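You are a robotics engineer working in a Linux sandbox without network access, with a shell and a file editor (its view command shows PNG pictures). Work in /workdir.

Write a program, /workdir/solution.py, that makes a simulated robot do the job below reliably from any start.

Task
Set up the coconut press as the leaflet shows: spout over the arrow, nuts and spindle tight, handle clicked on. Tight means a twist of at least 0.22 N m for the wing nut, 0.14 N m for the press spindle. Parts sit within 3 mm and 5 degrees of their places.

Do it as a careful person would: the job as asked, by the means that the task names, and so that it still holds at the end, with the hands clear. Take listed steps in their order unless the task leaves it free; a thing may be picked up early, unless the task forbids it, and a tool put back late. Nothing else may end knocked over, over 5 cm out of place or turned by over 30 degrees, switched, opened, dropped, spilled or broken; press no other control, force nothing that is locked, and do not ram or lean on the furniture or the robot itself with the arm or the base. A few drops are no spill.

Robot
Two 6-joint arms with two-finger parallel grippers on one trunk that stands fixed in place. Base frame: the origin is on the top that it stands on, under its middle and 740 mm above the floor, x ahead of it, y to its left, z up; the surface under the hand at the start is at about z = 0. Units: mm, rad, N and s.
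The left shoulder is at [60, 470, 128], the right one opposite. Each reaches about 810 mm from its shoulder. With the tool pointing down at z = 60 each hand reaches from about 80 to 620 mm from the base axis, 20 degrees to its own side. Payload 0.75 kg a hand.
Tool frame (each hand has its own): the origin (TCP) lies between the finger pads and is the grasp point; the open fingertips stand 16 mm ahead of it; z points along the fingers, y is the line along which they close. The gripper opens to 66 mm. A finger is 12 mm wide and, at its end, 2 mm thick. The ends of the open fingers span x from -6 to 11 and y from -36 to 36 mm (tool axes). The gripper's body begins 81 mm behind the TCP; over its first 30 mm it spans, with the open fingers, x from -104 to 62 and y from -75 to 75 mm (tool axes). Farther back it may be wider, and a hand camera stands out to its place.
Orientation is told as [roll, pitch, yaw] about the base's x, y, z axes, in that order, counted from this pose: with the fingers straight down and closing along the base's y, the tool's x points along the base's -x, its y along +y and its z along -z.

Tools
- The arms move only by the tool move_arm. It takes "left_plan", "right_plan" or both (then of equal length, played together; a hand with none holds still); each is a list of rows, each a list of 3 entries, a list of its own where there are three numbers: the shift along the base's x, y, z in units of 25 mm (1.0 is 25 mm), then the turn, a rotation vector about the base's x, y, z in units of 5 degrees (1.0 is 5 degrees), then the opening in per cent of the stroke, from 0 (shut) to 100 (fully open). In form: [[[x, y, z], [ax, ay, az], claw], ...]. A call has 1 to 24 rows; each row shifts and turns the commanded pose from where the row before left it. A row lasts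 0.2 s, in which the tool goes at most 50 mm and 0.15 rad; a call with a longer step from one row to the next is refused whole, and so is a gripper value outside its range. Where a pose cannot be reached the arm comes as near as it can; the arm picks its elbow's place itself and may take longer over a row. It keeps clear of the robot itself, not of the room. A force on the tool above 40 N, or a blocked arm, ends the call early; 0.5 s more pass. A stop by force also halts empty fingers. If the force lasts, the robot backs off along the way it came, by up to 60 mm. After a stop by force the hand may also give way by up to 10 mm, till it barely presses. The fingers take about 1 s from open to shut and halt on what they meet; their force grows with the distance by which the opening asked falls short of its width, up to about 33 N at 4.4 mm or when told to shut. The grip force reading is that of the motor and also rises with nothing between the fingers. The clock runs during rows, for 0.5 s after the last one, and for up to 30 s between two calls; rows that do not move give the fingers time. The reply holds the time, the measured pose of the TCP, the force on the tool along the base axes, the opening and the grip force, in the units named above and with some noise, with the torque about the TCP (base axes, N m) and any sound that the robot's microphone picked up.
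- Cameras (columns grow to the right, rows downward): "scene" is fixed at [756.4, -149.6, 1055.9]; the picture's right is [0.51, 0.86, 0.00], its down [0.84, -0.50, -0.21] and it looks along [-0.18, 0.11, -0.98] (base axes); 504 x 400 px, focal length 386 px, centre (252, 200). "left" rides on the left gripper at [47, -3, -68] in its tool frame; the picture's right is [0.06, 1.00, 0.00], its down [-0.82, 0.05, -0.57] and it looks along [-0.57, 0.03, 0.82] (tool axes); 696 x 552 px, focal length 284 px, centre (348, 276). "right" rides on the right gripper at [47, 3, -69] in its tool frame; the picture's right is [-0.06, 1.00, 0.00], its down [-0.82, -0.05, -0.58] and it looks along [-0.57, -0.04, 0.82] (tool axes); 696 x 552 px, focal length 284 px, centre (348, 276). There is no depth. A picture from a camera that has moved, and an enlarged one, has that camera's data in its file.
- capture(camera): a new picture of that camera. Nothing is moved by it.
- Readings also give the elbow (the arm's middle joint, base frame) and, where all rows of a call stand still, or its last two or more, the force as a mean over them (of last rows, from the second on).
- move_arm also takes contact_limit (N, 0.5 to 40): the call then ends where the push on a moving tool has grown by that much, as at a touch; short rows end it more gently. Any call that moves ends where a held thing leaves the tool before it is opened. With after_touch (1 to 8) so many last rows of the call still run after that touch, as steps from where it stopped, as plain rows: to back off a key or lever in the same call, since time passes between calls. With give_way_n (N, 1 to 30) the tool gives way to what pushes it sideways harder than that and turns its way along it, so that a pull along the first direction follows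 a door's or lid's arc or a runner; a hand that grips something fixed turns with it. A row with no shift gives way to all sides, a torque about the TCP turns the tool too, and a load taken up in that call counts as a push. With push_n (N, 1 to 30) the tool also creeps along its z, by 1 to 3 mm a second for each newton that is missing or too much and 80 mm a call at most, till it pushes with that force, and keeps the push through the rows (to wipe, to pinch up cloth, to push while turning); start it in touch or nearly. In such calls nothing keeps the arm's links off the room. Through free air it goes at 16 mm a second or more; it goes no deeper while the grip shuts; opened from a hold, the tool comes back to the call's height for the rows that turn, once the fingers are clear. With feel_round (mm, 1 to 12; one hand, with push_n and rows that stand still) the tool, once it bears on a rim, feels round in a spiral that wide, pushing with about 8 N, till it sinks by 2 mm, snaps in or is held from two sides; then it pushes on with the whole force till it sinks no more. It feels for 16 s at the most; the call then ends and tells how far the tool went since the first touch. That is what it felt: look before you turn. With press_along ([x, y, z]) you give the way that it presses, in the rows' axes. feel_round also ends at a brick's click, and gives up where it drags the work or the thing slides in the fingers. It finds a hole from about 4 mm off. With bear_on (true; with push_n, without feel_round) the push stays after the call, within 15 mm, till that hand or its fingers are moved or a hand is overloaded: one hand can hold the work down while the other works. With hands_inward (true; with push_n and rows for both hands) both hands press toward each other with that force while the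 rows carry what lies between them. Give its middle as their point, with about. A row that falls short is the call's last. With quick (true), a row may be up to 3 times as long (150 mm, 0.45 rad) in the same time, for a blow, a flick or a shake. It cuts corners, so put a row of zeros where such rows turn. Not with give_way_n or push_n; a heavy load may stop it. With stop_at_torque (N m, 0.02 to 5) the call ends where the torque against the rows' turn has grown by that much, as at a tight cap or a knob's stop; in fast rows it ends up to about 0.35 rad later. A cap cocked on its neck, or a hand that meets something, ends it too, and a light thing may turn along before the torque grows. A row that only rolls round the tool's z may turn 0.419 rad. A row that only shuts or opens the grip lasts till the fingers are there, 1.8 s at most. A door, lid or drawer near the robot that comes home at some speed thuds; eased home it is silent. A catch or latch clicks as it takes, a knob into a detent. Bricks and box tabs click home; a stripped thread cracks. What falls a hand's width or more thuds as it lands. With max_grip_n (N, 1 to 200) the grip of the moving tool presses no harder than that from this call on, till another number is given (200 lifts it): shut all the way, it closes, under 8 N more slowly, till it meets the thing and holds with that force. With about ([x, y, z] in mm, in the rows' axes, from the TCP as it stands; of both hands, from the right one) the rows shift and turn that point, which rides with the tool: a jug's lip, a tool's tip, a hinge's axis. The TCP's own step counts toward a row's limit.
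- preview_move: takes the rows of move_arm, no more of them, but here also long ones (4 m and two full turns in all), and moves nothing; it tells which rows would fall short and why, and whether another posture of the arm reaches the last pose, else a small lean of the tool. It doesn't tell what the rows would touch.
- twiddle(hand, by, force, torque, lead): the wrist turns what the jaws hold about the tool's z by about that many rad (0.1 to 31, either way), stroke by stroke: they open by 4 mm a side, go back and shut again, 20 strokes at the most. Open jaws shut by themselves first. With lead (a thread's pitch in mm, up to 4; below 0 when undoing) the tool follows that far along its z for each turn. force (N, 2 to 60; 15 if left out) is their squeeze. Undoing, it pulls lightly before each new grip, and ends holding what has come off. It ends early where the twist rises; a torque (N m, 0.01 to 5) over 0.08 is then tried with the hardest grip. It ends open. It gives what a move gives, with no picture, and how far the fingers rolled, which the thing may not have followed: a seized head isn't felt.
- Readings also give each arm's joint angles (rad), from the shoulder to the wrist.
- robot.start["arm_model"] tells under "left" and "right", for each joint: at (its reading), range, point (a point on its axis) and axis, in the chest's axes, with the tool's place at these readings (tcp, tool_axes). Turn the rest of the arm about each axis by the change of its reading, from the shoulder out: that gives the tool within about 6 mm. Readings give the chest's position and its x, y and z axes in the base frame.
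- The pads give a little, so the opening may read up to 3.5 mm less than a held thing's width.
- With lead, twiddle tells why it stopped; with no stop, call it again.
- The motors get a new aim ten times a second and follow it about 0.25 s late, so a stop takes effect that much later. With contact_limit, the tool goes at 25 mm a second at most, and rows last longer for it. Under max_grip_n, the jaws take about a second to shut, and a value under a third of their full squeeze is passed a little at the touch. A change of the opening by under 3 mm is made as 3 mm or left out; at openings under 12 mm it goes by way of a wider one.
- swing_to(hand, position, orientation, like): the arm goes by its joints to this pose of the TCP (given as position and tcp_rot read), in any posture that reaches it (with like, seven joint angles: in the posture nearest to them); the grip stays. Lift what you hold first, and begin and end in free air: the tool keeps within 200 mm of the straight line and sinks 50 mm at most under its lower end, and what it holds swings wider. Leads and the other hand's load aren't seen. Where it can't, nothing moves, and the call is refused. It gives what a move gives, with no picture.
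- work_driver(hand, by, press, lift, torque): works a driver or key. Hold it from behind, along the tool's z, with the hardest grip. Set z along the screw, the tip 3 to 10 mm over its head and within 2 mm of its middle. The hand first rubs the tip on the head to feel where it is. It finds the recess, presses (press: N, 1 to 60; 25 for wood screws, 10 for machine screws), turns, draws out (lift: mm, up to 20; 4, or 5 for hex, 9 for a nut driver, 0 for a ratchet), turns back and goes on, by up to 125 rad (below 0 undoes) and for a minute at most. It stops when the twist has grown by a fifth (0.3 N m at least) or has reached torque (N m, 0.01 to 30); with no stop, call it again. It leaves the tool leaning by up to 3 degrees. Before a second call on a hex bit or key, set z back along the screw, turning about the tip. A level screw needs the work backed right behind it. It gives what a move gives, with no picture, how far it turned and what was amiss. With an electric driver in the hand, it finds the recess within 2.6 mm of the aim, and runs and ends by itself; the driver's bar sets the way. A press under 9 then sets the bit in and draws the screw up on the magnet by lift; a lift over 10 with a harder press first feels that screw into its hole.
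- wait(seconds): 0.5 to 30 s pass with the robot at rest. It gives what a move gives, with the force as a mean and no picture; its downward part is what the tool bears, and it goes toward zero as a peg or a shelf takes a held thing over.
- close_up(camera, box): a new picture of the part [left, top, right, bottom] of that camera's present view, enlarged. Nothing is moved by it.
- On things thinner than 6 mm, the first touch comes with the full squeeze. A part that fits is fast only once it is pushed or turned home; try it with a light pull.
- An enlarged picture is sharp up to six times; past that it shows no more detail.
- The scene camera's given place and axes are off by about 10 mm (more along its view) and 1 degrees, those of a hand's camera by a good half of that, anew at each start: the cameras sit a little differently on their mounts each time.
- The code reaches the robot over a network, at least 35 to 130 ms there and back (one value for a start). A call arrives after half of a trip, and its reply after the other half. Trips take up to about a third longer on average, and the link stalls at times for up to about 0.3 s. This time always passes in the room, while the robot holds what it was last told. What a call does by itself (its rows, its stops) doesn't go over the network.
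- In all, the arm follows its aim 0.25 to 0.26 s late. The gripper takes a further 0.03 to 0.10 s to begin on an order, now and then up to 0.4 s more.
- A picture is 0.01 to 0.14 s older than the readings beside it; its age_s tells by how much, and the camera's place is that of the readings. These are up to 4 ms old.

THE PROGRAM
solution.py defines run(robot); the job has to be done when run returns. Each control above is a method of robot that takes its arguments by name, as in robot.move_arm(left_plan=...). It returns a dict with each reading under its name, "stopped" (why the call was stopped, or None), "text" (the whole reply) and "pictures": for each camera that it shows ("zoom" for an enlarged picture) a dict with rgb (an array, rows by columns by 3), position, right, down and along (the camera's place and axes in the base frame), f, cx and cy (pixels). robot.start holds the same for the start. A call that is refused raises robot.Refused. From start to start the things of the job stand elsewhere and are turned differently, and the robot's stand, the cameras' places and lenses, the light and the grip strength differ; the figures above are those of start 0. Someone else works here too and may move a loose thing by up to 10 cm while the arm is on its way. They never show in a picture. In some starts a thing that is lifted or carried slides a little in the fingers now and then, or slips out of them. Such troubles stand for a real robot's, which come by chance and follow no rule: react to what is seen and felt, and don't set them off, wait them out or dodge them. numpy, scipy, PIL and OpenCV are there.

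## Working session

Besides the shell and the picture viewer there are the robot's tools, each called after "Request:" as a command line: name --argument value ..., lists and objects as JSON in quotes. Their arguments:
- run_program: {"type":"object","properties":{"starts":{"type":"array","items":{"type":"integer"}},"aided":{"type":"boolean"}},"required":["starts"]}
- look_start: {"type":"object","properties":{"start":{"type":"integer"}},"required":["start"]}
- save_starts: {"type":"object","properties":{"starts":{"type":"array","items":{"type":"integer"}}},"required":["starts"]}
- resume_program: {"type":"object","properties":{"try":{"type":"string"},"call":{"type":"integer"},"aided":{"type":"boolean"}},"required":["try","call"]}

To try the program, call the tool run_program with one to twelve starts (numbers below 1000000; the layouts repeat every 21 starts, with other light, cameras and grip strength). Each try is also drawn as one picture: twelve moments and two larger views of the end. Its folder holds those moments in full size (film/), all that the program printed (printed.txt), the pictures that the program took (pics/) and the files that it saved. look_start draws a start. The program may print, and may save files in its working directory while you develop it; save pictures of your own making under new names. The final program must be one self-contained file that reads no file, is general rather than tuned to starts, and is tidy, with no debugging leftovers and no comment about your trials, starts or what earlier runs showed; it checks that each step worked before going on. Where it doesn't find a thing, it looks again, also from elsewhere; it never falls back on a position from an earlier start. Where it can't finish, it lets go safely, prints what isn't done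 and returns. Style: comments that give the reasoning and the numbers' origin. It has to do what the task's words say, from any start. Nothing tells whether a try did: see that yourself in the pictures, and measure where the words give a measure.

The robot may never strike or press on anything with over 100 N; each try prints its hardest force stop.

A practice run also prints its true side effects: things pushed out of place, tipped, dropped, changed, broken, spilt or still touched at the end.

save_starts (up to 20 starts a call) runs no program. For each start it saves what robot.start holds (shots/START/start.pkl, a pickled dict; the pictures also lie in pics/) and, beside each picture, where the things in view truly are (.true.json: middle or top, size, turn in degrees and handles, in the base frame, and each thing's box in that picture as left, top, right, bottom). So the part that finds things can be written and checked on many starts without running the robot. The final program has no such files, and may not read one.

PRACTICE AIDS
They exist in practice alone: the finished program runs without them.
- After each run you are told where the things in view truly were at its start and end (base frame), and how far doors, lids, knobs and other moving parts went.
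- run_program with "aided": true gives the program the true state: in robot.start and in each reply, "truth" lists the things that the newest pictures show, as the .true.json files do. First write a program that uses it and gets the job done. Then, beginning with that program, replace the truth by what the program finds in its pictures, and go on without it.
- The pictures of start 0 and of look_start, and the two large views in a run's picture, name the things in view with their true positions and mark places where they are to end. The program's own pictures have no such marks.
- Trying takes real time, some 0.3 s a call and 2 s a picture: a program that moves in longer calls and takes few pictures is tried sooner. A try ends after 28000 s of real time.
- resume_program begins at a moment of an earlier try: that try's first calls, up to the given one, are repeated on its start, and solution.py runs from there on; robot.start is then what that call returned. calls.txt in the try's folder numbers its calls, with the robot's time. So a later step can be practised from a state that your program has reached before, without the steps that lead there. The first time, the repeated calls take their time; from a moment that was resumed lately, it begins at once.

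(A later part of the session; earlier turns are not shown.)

```bash
cd /workdir; ls; ls src; wc -l src/*; ls runs | tail -5
```

```text
__pycache__
build.sh
dev
mk.sh
mont.py
pics
runs
shots
solution.py
src
start0
tab.py
tmp
a_geometry.py
b_shapes.py
c_vision.py
d_filter.py
e_arm.py
f_bench.py
g_plan.py
h_job.py
i_press.py
   99 src/a_geometry.py
  300 src/b_shapes.py
  137 src/c_vision.py
  140 src/d_filter.py
  218 src/e_arm.py
  150 src/f_bench.py
  197 src/g_plan.py
  327 src/h_job.py
  278 src/i_press.py
 1846 total
028_start1
029_start1
030_start1
031_start1
032_start1
```

```bash
cd /workdir; cat src/a_geometry.py src/b_shapes.py
```

```text
"""Sets up the coconut press: pan, basket, bundle, plate, beam, wing nuts, spindle, handle.

Every part is found by fitting its known edges to the pictures. One Kalman filter holds the
parts' poses together with the errors of the cameras and of the arms' readings, so each look
also calibrates the robot. Lengths are in mm; angles are in rad unless a name says deg.
"""
import functools
import itertools

import cv2
import numpy as np
from numpy.linalg import norm
from scipy.spatial import ConvexHull
from scipy.spatial.transform import Rotation

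DEG = np.pi / 180
UP = np.array([0., 0., 1.])


class Trouble(Exception):
    """A step did not work; the text says how."""


# ---------------------------------------------------------------- geometry

def unit(v):
    v = np.asarray(v, float)
    return v / np.maximum(norm(v, axis=-1, keepdims=True), 1e-12)


def frame(R=None, p=(0, 0, 0)):
    T = np.eye(4)
    if R is not None:
        T[:3, :3] = R
    T[:3, 3] = p
    return T


def shift(x=0., y=0., z=0.):
    return frame(None, (x, y, z))


def spin(axis, angle):
    """A turn about the x, y or z axis (0, 1, 2)."""
    i, j = (axis + 1) % 3, (axis + 2) % 3
    T = np.eye(4)
    T[i, i] = T[j, j] = np.cos(angle)
    T[j, i] = np.sin(angle)
    T[i, j] = -T[j, i]
    return T


def inv(T):
    return frame(T[:3, :3].T, -T[:3, :3].T @ T[:3, 3])


def apply(T, P):
    return np.asarray(P, float) @ T[:3, :3].T + T[:3, 3]


def motion(x):
    """The frame for six numbers: a rotation vector, then a shift."""
    return frame(Rotation.from_rotvec(np.array(x[:3], float)).as_matrix(), x[3:])


def numbers(T):
    """The inverse of motion."""
    return np.r_[Rotation.from_matrix(T[:3, :3]).as_rotvec(), T[:3, 3]]


def between(A, B, part):
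    return A @ motion(part * numbers(inv(A) @ B))


def adjoint(T):
    """Carries a small motion from the frame T into the frame that T is given in."""
    A = np.zeros((6, 6))
    A[:3, :3] = A[3:, 3:] = T[:3, :3]
    A[3:, :3] = np.cross(T[:3, 3], T[:3, :3].T).T
    return A


def yaw_of(T):
    return np.arctan2(T[1, 0] - T[0, 1], T[0, 0] + T[1, 1])


def tilt_of(T):
    return np.arccos(np.clip(T[2, 2], -1, 1))


def wrap(angle, period=2 * np.pi):
    return (angle + period / 2) % period - period / 2


def spread(tilt_deg, yaw_deg, level, height):
    """A pose's covariance from its standard deviations."""
    return np.diag(np.square([tilt_deg * DEG, tilt_deg * DEG, yaw_deg * DEG, level, level, height]))


# ---------------------------------------------------------------- shapes

class Shape:
    """The edges that a thing shows and the solids that it is made of, in its own frame."""

    def __init__(self):
        self.rings, self.lines, self.rods, self.tubes, self.hulls = [], [], [], [], []
        self.skin = np.zeros((0, 3))

    def bounds(self):
        return self.skin.min(0), self.skin.max(0)

    def ring(self, r, z, x=0., y=0., fillet=0.):
        self.rings.append((x, y, z, r, fillet))

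    def path(self, *points):
        points = np.array(points, float)
        self.lines += zip(points, points[1:])

    def rectangle(self, x, y, z):
        self.path((x, y, z), (-x, y, z), (-x, -y, z), (x, -y, z), (x, y, z))

    def rod(self, a, b, r, outward=None):
        """A round bar, or with outward only that quarter of it which rounds off an edge."""
        self.rods.append((np.array(a, float), np.array(b, float), r, outward))

    def tube(self, r, z0, z1, bore=0., x=0., y=0.):
        self.tubes.append((x, y, r, bore, z0, z1))
        a = np.linspace(0, 2 * np.pi, max(6, int(r)), endpoint=False)
        for radius in np.arange(r, bore, -10.):
            for z in np.linspace(z0, z1, 2 + int((z1 - z0) / 8)) if radius == r else [z1]:
                self.skin = np.vstack([self.skin, np.c_[x + radius * np.cos(a), y + radius * np.sin(a), 0 * a + z]])

    def hull(self, corners):
        self.hulls.append(np.unique(ConvexHull(corners).equations.round(6), axis=0))
        self.skin = np.vstack([self.skin, corners])

    def box(self, lo, hi, place=np.eye(4)):
        axes = [np.linspace(a, b, 2 + int((b - a) / 12)) for a, b in zip(lo, hi)]
        grid = np.stack(np.meshgrid(*axes), -1).reshape(-1, 3)
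        outer = ((grid == lo) | (grid == hi))[:, :2].any(1) | (grid[:, 2] == hi[2])
        self.hull(apply(place, grid[outer]))

    def cylinder(self, r, z0, z1, bore=0., x=0., y=0., foot=True, top=True):
        self.tube(r, z0, z1, bore, x, y)
        self.rod((x, y, z0), (x, y, z1), r)
        if top:
            self.ring(r, z1, x, y)
        if foot:
            self.ring(r, z0, x, y)
        if bore:
            self.ring(bore, z1, x, y)

    def block(self, lo, hi, fillet=0.):
        """A box without its lower edges, which shadows mimic too well."""
        (x0, y0, z0), (x1, y1, z1) = np.add(lo, (fillet, fillet, 0)), np.subtract(hi, fillet)
        xs, ys = ((x0, -1), (x1, 1)), ((y0, -1), (y1, 1))
        edges = [((x0, y, z1), (x1, y, z1), (0, v, 1)) for y, v in ys]
        edges += [((x, y0, z1), (x, y1, z1), (u, 0, 1)) for x, u in xs]
        edges += [((x, y, z0), (x, y, z1), (u, v, 0)) for x, u in xs for y, v in ys]
        for a, b, outward in edges:
            if fillet:
                self.rod(a, b, fillet, unit(outward))
            else:
                self.path(a, b)
        self.box(np.add(lo, .3 * fillet), np.subtract(hi, .3 * fillet))

    def outline(self, eye, step):
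        """Points on the edges as seen from eye, about step apart, and their tangents."""
        points, tangents = [], []

        def straight(a, b):
            n = max(1, round(norm(b - a) / step))
            points.append(a + np.outer((np.arange(n) + .5) / n, b - a))
            tangents.append(np.tile(unit(b - a), (n, 1)))

        for x, y, z, r, fillet in self.rings:
            a = np.linspace(0, 2 * np.pi, max(6, round(2 * np.pi * r / step)), endpoint=False)
            out, tangent = np.c_[np.cos(a), np.sin(a), 0 * a], np.c_[-np.sin(a), np.cos(a), 0 * a]
            p = out * (r - fillet) + (x, y, z - fillet)
            if fillet:
                side = unit(np.cross(tangent, eye - p))
                p = p + fillet * side * np.sign((side * (out + UP)).sum(1))[:, None]
            points.append(p)
            tangents.append(tangent)
        for a, b in self.lines:
            straight(a, b)
        for a, b, r, outward in self.rods:
            axis = unit(b - a)
            off = eye - a - axis * ((eye - a) @ axis)
            c = min(r / max(norm(off), 1e-6), 1.)
            across = np.sqrt(1 - c * c) * np.cross(axis, unit(off))
            for side in (c * unit(off) + across, c * unit(off) - across):
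                if outward is None or side @ outward > .5:
                    straight(a + r * side, b + r * side)
        return np.vstack(points), np.vstack(tangents)

    def hides(self, P, eye, skin=.12):
        """Which of the points P lie behind one of the solids, each shrunk by skin."""
        d = eye - P
        d = np.where(np.abs(d) < 1e-9, 1e-9, d)
        hidden = np.zeros(len(P), bool)
        for planes in self.hulls:
            rate = d @ planes[:, :3].T + 1e-12
            t = -(P @ planes[:, :3].T + planes[:, 3] + skin) / rate
            hidden |= np.where(rate < 0, t, 0).max(1, initial=0) < np.where(rate > 0, t, 1).min(1, initial=1)
        a = (d[:, :2] ** 2).sum(1)
        for x, y, r, bore, z0, z1 in self.tubes:
            q = P[:, :2] - (x, y)
            mid = -(q * d[:, :2]).sum(1) / a
            miss = (q ** 2).sum(1) - a * mid ** 2
            outer, inner = (np.sqrt(np.maximum(s ** 2 - miss, 0) / a) for s in (r - skin, max(bore + skin, 0)))
            t0, t1 = (z0 + skin - P[:, 2]) / d[:, 2], (z1 - skin - P[:, 2]) / d[:, 2]
            lo = np.maximum(np.maximum(np.minimum(t0, t1), mid - outer), 0)
            hi = np.minimum(np.minimum(np.maximum(t0, t1), mid + outer), 1)
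            hidden |= (lo < hi) & ((lo < mid - inner) | (hi > mid + inner) | (bore == 0))
        return hidden

    def distance(self, P):
        """How far each of the points P is from the solids; near corners it comes out too small."""
        d = np.full(len(P), np.inf)
        for planes in self.hulls:
            d = np.minimum(d, (P @ planes[:, :3].T + planes[:, 3]).max(1))
        for x, y, r, bore, z0, z1 in self.tubes:
            radius = np.hypot(P[:, 0] - x, P[:, 1] - y)
            d = np.minimum(d, np.max([radius - r, bore - radius - 99 * (bore == 0), z0 - P[:, 2], P[:, 2] - z1], 0))
        return d


# The sizes were measured in close-ups. Each origin lies under the middle of the thing's foot.
POST_X = 72.      # the posts stand this far either side of the base's middle
BASE_TOP = 18.
SHOULDER_Z = 133.  # the beam rests on the posts' shoulders
STUD_TOP = 160.
BEAM_HIGH = 18.
PAN_FLOOR = 3.5


def base_shape():
    s = Shape()
    s.block((-100, -70, 0), (100, 70, BASE_TOP), 4.8)
    s.cylinder(57, BASE_TOP, 22.8, bore=53)
    s.ring(53, BASE_TOP)
    for x in (-POST_X, POST_X):
        s.cylinder(11, BASE_TOP, 22.5, x=x, foot=False)
        s.cylinder(7.4, 22.5, SHOULDER_Z, x=x, foot=False)
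        s.cylinder(3.8, SHOULDER_Z, 158.5, x=x, top=False)
        s.ring(2.8, STUD_TOP, x=x)
    return s


def pan_shape():
    """The spout points along -y, as does the arrow on the base."""
    s = Shape()
    s.cylinder(52, 0, 26, bore=49.35)
    s.tube(52, 0, PAN_FLOOR)
    s.rod((0, -52, 12.2), (0, -81, 12.2), 5.4)
    s.box((-3.6, -81, 8.6), (3.6, -52, 15.8))
    for a in np.arange(30, 360, 60) * DEG:
        s.cylinder(2.46, 4, 9, x=39.7 * np.cos(a), y=39.7 * np.sin(a), top=False)
    return s


def basket_shape():
    s = Shape()
    s.cylinder(36, 0, 70, bore=33)
    return s


def bundle_shape():
    s = Shape()
    s.cylinder(28.5, 8, 47, foot=False, top=False)
    s.tube(24, 0, 54)
    s.ring(29, 42)
    s.ring(28.5, 55, fillet=8.)
    return s


def plate_shape():
    s = Shape()
    s.cylinder(32, 1, 7, top=False, foot=False)
    s.ring(32, 7.6, fillet=1.)
    s.cylinder(11.1, 7.6, 35, top=False)
    s.ring(11.1, 36, fillet=1.)
    return s


def beam_shape():
    s = Shape()
    s.block((-88, -15, 0), (88, 15, BEAM_HIGH))
    s.cylinder(14, BEAM_HIGH, 24, bore=8.4)
    for x in (-POST_X, POST_X):
        s.ring(4.4, BEAM_HIGH, x=x)
    return s


def nut_shape():
    s = Shape()
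    s.cylinder(9, 0, 11, bore=4.3)
    for sign in (1, -1):
        wing = [(19 * sign, 12), (19 * sign, 22), (13 * sign, 22), (7 * sign, 11)]
        for y in (-2, 2):
            s.path(*[(x, y, z) for x, z in wing])
        for x, z in wing[1:3]:
            s.path((x, -2, z), (x, 2, z))
        s.hull([(x, y, z) for x, z in wing + [(8.5 * sign, 2)] for y in (-2, 2)])
    return s


def spindle_shape():
    s = Shape()
    s.cylinder(6.9, 0, 33.4, top=False, foot=False)
    s.cylinder(8, 33.4, 56, top=False)
    s.cylinder(15.75, 56, 73, top=False)
    s.ring(15.75, 74, fillet=1.)
    s.block((-5, -5, 74), (5, 5, 85.5))
    s.rectangle(5, 5, 74)
    s.rectangle(3.4, 3.4, 88)
    s.box((-3.4, -3.4, 80), (3.4, 3.4, 88))
    return s


def handle_shape():
    s = Shape()
    s.block((-13, -12, 0), (13, 12, 16))
    s.rectangle(5.5, 5.5, 16)
    s.block((13.3, -7.8, 0), (60, 7.8, 15.4), 3.)
    s.block((-60, -7.8, 0), (-13.3, 7.8, 15.4), 3.)
    return s


def slab_shape(height):
    """The board and the rack."""
    s = Shape()
    s.block((-130, -150, 0), (130, 150, height))
    return s


def leaflet_shape():
    """An A3 sheet that leans back and faces -y; the origin is the middle of its lower edge.

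    White on a pale table shows poorly, so the printed grid and the dark panel count as edges.
    """
    s = Shape()
    lean = spin(0, -28 * DEG)
    s.box((-210, 0, 0), (210, 3, 297), lean)
    frames = [(-210, 210, 0, 297), (-201, 201, 8, 268), (106, 196, 35, 97)]
    paths = [[(x0, z0), (x1, z0), (x1, z1), (x0, z1), (x0, z0)] for x0, x1, z0, z1 in frames]
    for path in paths + [[(-201, 139), (201, 139)]] + [[(x, 8), (x, 268)] for x in (-100, 0, 100)]:
        s.path(*apply(lean, [(x, 0, z) for x, z in path]))
    return s


def finger_edges(gap):
    """Those edges of the fingers that the hand's own camera sees, in the tool frame."""
    s = Shape()
    y = gap / 2 - .3
    for side in (1, -1):
        s.path(*np.array([(-18.5, y + 4.7, -34), (-1, y, 16), (8.8, y, 16), (8.8, y + 1.6, 16),
                          (13.9, y + 11.2, -8)]) * (1, side, 1))
    return s


@functools.cache
def finger_shape(gap):
    s = Shape()
    y = gap / 2 - .3
    for side in (1, -1):
        tip = [(x, y + out, 16) for x in (-1, 8.8) for out in (0, 1.6)]
        root = [(-25.5, y + 6.6, -54), (31, y + 6.6, -54), (-16, y + 29.7, -54), (23.6, y + 29.7, -54)]
        s.hull(np.array(tip + root) * (1, side, 1))
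        s.hull(np.array([(x, y + out, z) for x in (-22, 26) for out in (8, 32) for z in (-28, -74)]) * (1, side, 1))
    return s


HAND = Shape()  # in the tool frame: the rail, the bracket behind it, the camera and the wrist
HAND.box((-32, -75, -102), (28, 75, -74))
HAND.box((-112, -26, -140), (-32, 26, -92))
HAND.box((28, -12, -100), (62, 12, -62))
HAND.tube(38, -215, -102)
LINK = Shape()  # the upper arm or the forearm
LINK.tube(36, -20, 320)


def apart(a, A, b, B, far=40.):
    """The distance, up to far, between the shapes a and b at the poses A and B."""
    (low_a, high_a), (low_b, high_b) = a.bounds, b.bounds
    middles = apply(A, low_a + high_a) + A[:3, 3] - apply(B, low_b + high_b) - B[:3, 3]
    if norm(middles) > norm(high_a - low_a) + norm(high_b - low_b) + 2 * far:
        return far
    least = far
    for shape, T, other in ((a, inv(A) @ B, b), (b, inv(B) @ A, a)):
        P = apply(T, other.skin)
        P = P[((P > shape.bounds[0] - least) & (P < shape.bounds[1] + least)).all(1)]
        if len(P):
            least = min(least, shape.distance(P).min())
    return least
```

```bash
cd /workdir; cat src/c_vision.py src/d_filter.py
```

```text
# ---------------------------------------------------------------- pictures

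class Picture:
    def __init__(self, data):
        self.rgb = np.asarray(data['rgb'])
        self.f, self.centre = data['f'], np.array([data['cx'], data['cy']]) - .5
        axes = np.stack([data['right'], data['down'], data['along']], 1)
        self.read = frame(Rotation.from_matrix(axes).as_matrix(), data['position'])
        self.size = np.array(self.rgb.shape[1::-1])
        # On a log scale an edge in the shade counts like one in the light. Colour gets more
        # weight than brightness, since the edge of a shadow has little of it.
        log = np.log(self.rgb.astype(np.float32) + 25)
        grey = log.mean(2, keepdims=True)
        self.log = .7 * grey + 2 * (log - grey)
        self.cache = {}

    def project(self, P):
        return self.centre + self.f * P[..., :2] / np.maximum(P[..., 2:], 1e-3)

    def gradients(self, blur):
        if blur not in self.cache:
            smooth = cv2.GaussianBlur(self.log, (0, 0), blur)
            self.cache[blur] = [cv2.Sobel(smooth, -1, *d, scale=.31 * blur) for d in ((1, 0), (0, 1))]
        return self.cache[blur]

    def directions(self, cell):
        """Per cell of pixels, the edges' direction as a doubled angle; of length 1 for a clear edge."""
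        if ('directions', cell) not in self.cache:
            gx, gy = self.gradients(max(1., .6 * cell))
            z = (gx * gx - gy * gy).sum(2) + 2j * (gx * gy).sum(2)
            z = z / (np.abs(z) + .1 ** 2)
            z = cv2.GaussianBlur(np.dstack([z.real, z.imag]), (0, 0), .5 * cell)
            self.cache['directions', cell] = z[::cell, ::cell].copy()
        return self.cache['directions', cell]

    def nearest_edges(self, uv, normal, reach):
        """For each point the way along its normal to the likeliest edge, and that edge's clearness."""
        s = np.arange(-int(reach) - 2, int(reach) + 3, dtype=np.float32)
        at = (uv[:, None] + s[None, :, None] * normal[:, None]).astype(np.float32)
        gx, gy = (cv2.remap(g, at[..., 0], at[..., 1], cv2.INTER_CUBIC)
                  for g in self.gradients(1. if reach < 6 else 1.5))
        nx, ny = normal[:, 0, None, None], normal[:, 1, None, None]
        # An edge counts only where it runs within 30 degrees of the expected one.
        g = np.sqrt(np.maximum(((gx * nx + gy * ny) ** 2 - 3 * (gy * nx - gx * ny) ** 2).sum(2), 0))
        mid = g[:, 1:-1]
        clear = (mid >= g[:, :-2]) * (mid > g[:, 2:]) * mid ** 2 / (mid ** 2 + .08 ** 2)
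        k = (clear * mid ** .25 * np.exp(-.5 * (s[1:-1] / (.6 * reach)) ** 2)).argmax(1)
        rows = np.arange(len(uv))
        a, b, c = g[rows, k], g[rows, k + 1], g[rows, k + 2]
        return s[k + 1] + np.clip(.5 * (a - c) / np.minimum(a - 2 * b + c, -1e-9), -.5, .5), clear[rows, k]

    def best_shift(self, uv, normal, reach, cell):
        """The shift of up to reach pixels that lays an outline best on the edges, and the match."""
        r = int(reach / cell) + 1
        field = np.pad(self.directions(cell), ((r + 1, r + 1), (r + 1, r + 1), (0, 0)))
        doubled = np.c_[normal[:, 0] ** 2 - normal[:, 1] ** 2, 2 * normal[:, 0] * normal[:, 1]].astype(np.float32)
        total = np.zeros((2 * r + 1, 2 * r + 1), np.float32)
        for (u, v), want in zip(np.round(uv / cell).astype(int) + 1, doubled):
            total += field[v:v + 2 * r + 1, u:u + 2 * r + 1] @ want
        v, u = np.unravel_index(total.argmax(), total.shape)
        return np.array([u - r, v - r]) * cell, total[v, u] / (len(uv) + 10)


class Matcher:
    """Fits one shape to one picture. Poses are those of the shape in the camera's frame."""

    def __init__(self, picture, shape, screens=()):
        self.picture, self.shape, self.screens = picture, shape, screens

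    def visible(self, T, pixels):
        """The edge points in view, about pixels apart: own frame, place and normal in the picture."""
        pic, eye = self.picture, inv(T)[:3, 3]
        P, tangent = self.shape.outline(eye, max(pixels * norm(eye) / pic.f, .3))
        C = apply(T, P)
        uv = pic.project(C)
        normal = unit((pic.project(C + .05 * tangent @ T[:3, :3].T) - uv)[:, ::-1] * (1, -1))
        seen = (C[:, 2] > 10) & (uv > 3).all(1) & (uv < pic.size - 4).all(1) & ~self.shape.hides(P, eye)
        for shape, place, skin in self.screens:
            seen[seen] = ~shape.hides(apply(inv(place), C[seen]), inv(place)[:3, 3], skin)
        return P[seen], uv[seen], normal[seen]

    def rates(self, T, P, way):
        """How many pixels each point moves along its way, per small motion of the shape."""
        C = apply(T, P)
        g = np.c_[way, -(way * C[:, :2]).sum(1) / C[:, 2]] * self.picture.f / C[:, 2:] @ T[:3, :3]
        return np.c_[np.cross(P, g), g]

    def slide(self, T, doubt, reach, cell):
        """T moved by the best shift in the picture, in the way that its covariance makes likeliest."""
        P, uv, normal = self.visible(T, 2.5 * cell)
        if len(P) < 8:
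            return 0., T
        step, match = self.picture.best_shift(uv, normal, reach, cell)
        J = np.array([self.rates(T, P, np.tile(way, (len(P), 1))).mean(0) for way in np.eye(2)])
        return match, T @ motion(doubt @ J.T @ np.linalg.solve(J @ doubt @ J.T + 1e-3 * np.eye(2), step))

    def fit(self, T, expected, doubt, reach):
        """Draws T onto the edges. Gives the share of the outline found, the pose and its information."""
        prior = np.linalg.inv(doubt + 1e-10 * np.eye(6))
        for reach in np.maximum(reach * .7 ** np.arange(7), 3):
            P, uv, normal = self.visible(T, 4)
            if len(P) < 12:
                return 0., T, np.zeros((6, 6))
            # The shapes are true to about 0.2 mm, the edges to about a pixel.
            noise = np.hypot(1., .2 * self.picture.f / np.median(apply(T, P)[:, 2]))
            off, clear = self.picture.nearest_edges(uv, normal, max(reach, 2 * noise))
            J, x = self.rates(T, P, normal), np.zeros(6)
            for scale in (.6, .6, .3, .3, .3):
                miss = (off - J @ x) / max(scale * reach, noise)
                weight = clear / (1 + miss ** 2) ** 2 / (2 * noise) ** 2
                information = J.T @ (J * weight[:, None])
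                x = np.linalg.solve(information + prior, J.T @ (weight * off) + prior @ numbers(inv(T) @ expected))
            T = T @ motion(x)
        return (clear * np.exp(-.5 * ((off - J @ x) / noise) ** 2)).sum() / (len(P) + 10), T, information

    def find(self, expected, doubt):
        """Like fit, from starting points that cover the doubt about the expected pose."""
        P, uv, normal = self.visible(expected, 8)
        if len(P) < 8:
            return 0., expected, np.zeros((6, 6))
        J = self.rates(expected, P, normal)
        reach = 3 * np.sqrt(np.percentile(((J @ doubt) * J).sum(1), 90))
        starts = [expected]
        if reach > 8:
            cell = int(np.clip(reach / 14, 2, 5))
            draws = np.random.default_rng(0).multivariate_normal(np.zeros(6), doubt, int(min(reach, 40)))
            slid = [self.slide(expected @ motion(x), doubt, reach, cell) for x in [np.zeros(6), *draws]]
            starts += [T for _, T in sorted(slid, key=lambda s: -s[0])[:3]]

        def worth(found):
            """A fit far from the expected pose may lie on the wrong edges, so it has to be that much better."""
            way = numbers(inv(expected) @ found[1])
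            return found[0] - .015 * way @ np.linalg.solve(doubt + 1e-10 * np.eye(6), way)

        return max((self.fit(T, expected, doubt, np.clip(reach, 5, 12)) for T in starts), key=worth)


# ---------------------------------------------------------------- what is known

class Filter:
    """A Kalman filter over six numbers for each member. The members form a tree of frames."""

    def __init__(self):
        self.members, self.covariance = [], np.zeros((0, 0))

    def add(self, member, covariance):
        self.members.append(member)
        self.covariance = np.pad(self.covariance, (0, 6))
        slot = slice(len(self.covariance) - 6, len(self.covariance))
        self.covariance[slot, slot] = covariance
        return slot

    def rates(self, body, viewer=None):
        """How the body moves against the viewer, in its own frame, per change of the state."""
        J = np.zeros((6, len(self.covariance)))
        for member, sign in ((body, 1), (viewer, -1)):
            while member:
                J[:, member.slot] += sign * member.twists()
                member = member.parent
        return adjoint(inv(body.pose())) @ J

    def doubt(self, body, viewer=None):
        J = self.rates(body, viewer)
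        return J @ self.covariance @ J.T

    def update(self, body, viewer, seen, information):
        """Takes in that the body was seen at this pose in the viewer's frame."""
        done = np.zeros(len(self.covariance))
        for _ in range(3):  # errors of several degrees are not linear enough for one round
            J = self.rates(body, viewer)
            miss = numbers(inv(body.pose()) @ (viewer.pose() if viewer else np.eye(4)) @ seen) + J @ done
            gain = self.covariance @ J.T @ np.linalg.solve(np.eye(6) + information @ J @ self.covariance @ J.T,
                                                           information)
            for member in self.members:
                member.nudge((gain @ miss - done)[member.slot])
            done = gain @ miss
        self.covariance -= gain @ J @ self.covariance
        self.covariance = (self.covariance + self.covariance.T) / 2


class Body:
    """A frame at an uncertain place in its parent's frame."""

    def __init__(self, known, parent, place, covariance):
        self.known, self.parent, self.place = known, parent, place
        self.slot = known.add(self, covariance)

    def pose(self):
        return self.parent.pose() @ self.place if self.parent else self.place

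    def twists(self):
        return adjoint(self.pose())

    def nudge(self, x):
        self.place = self.place @ motion(x)

    def loosen(self, covariance, keep=1.):
        """Keeps that share of what is known about the place and adds new doubt."""
        self.known.covariance[self.slot] *= keep
        self.known.covariance[:, self.slot] *= keep
        self.known.covariance[self.slot, self.slot] += covariance

    def put(self, parent, place, covariance):
        self.parent, self.place = parent, place
        self.loosen(covariance, keep=0.)

    def hand_to(self, parent, covariance):
        """From now on the body moves with another parent."""
        change = np.eye(len(self.known.covariance))
        change[self.slot] = self.known.rates(self, parent)
        self.known.covariance = change @ self.known.covariance @ change.T
        self.parent, self.place = parent, inv(parent.pose()) @ self.pose() if parent else self.pose()
        self.loosen(covariance)


class Thing(Body):
    def __init__(self, known, name, shape, period):
        """period: the turn about its z after which it looks the same; 0 for a round thing."""
        super().__init__(known, None, np.eye(4), np.zeros((6, 6)))
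        self.name, self.shape, self.period, self.found = name, shape, period, False

    def skin(self):
        return apply(self.pose(), self.shape.skin)


class Linkage:
    """An arm's six joints, each of which truly stands at its reading plus an unknown offset.

    The angles are counted so that the tool's axes are Rz(a) Ry(b + c) Rz(d) Ry(e) Rz(f), with
    the elbow up and e above 0.
    """

    def __init__(self, known, parent, model, chest):
        points = np.array(model['point']) + chest
        tcp = np.array(model['tcp']) + chest
        self.parent, self.shoulder = parent, points[1]
        self.lengths = norm([points[3] - points[1], points[5] - points[3], tcp - points[5]], axis=1)
        self.q = self.angles(frame(np.array(model['tool_axes']).T, tcp))
        # The waist and the rolls have ranges that are the same both ways, so their signs don't matter.
        joints = [0, 1, 3, 4, 5, 6]
        zero = (self.q - np.array(model['at'])[joints]) * [0, 1, 1, 0, 1, 0]
        self.limits = np.array(model['range'])[joints] + zero[:, None]
        self.offsets = np.zeros(6)
        self.slot = known.add(self, np.diag(np.square(np.array([1., 1.2, 1.5, 3.5, 3.5, 3.5]) * DEG)))

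    def frames(self, q):
        upper, fore, hand = self.lengths
        frames = [frame(None, self.shoulder)]
        for axis, angle, length in zip((2, 1, 1, 2, 1, 2), q, (0, 0, upper, fore, 0, 0)):
            frames.append(frames[-1] @ shift(z=length) @ spin(axis, angle))
        return frames[1:] + [frames[-1] @ shift(z=hand)]

    def tool(self, q):
        return self.frames(q)[-1]

    def angles(self, T):
        """The joint angles for a pose of the tool; out of reach the elbow comes out straight."""
        upper, fore, hand = self.lengths
        x, y, z = T[:3, 3] - hand * T[:3, 2] - self.shoulder
        a = np.arctan2(y, x)
        c = np.arccos(np.clip((x * x + y * y + z * z - upper ** 2 - fore ** 2) / (2 * upper * fore), -1, 1))
        b = np.arctan2(np.hypot(x, y), z) - np.arctan2(fore * np.sin(c), upper + fore * np.cos(c))
        M = (spin(2, a) @ spin(1, b + c)).T[:3, :3] @ T[:3, :3]
        return np.array([a, b, c, np.arctan2(M[1, 2], M[0, 2]), tilt_of(M), np.arctan2(M[2, 1], -M[2, 0])])

    def pose(self):
        return self.parent.pose() @ self.tool(self.q + self.offsets)

    def twists(self):
        stand = self.parent.pose()
        return np.array([adjoint(stand @ F)[:, axis]
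                         for F, axis in zip(self.frames(self.q + self.offsets), (2, 1, 1, 2, 1, 2))]).T

    def nudge(self, x):
        self.offsets = self.offsets + x
```

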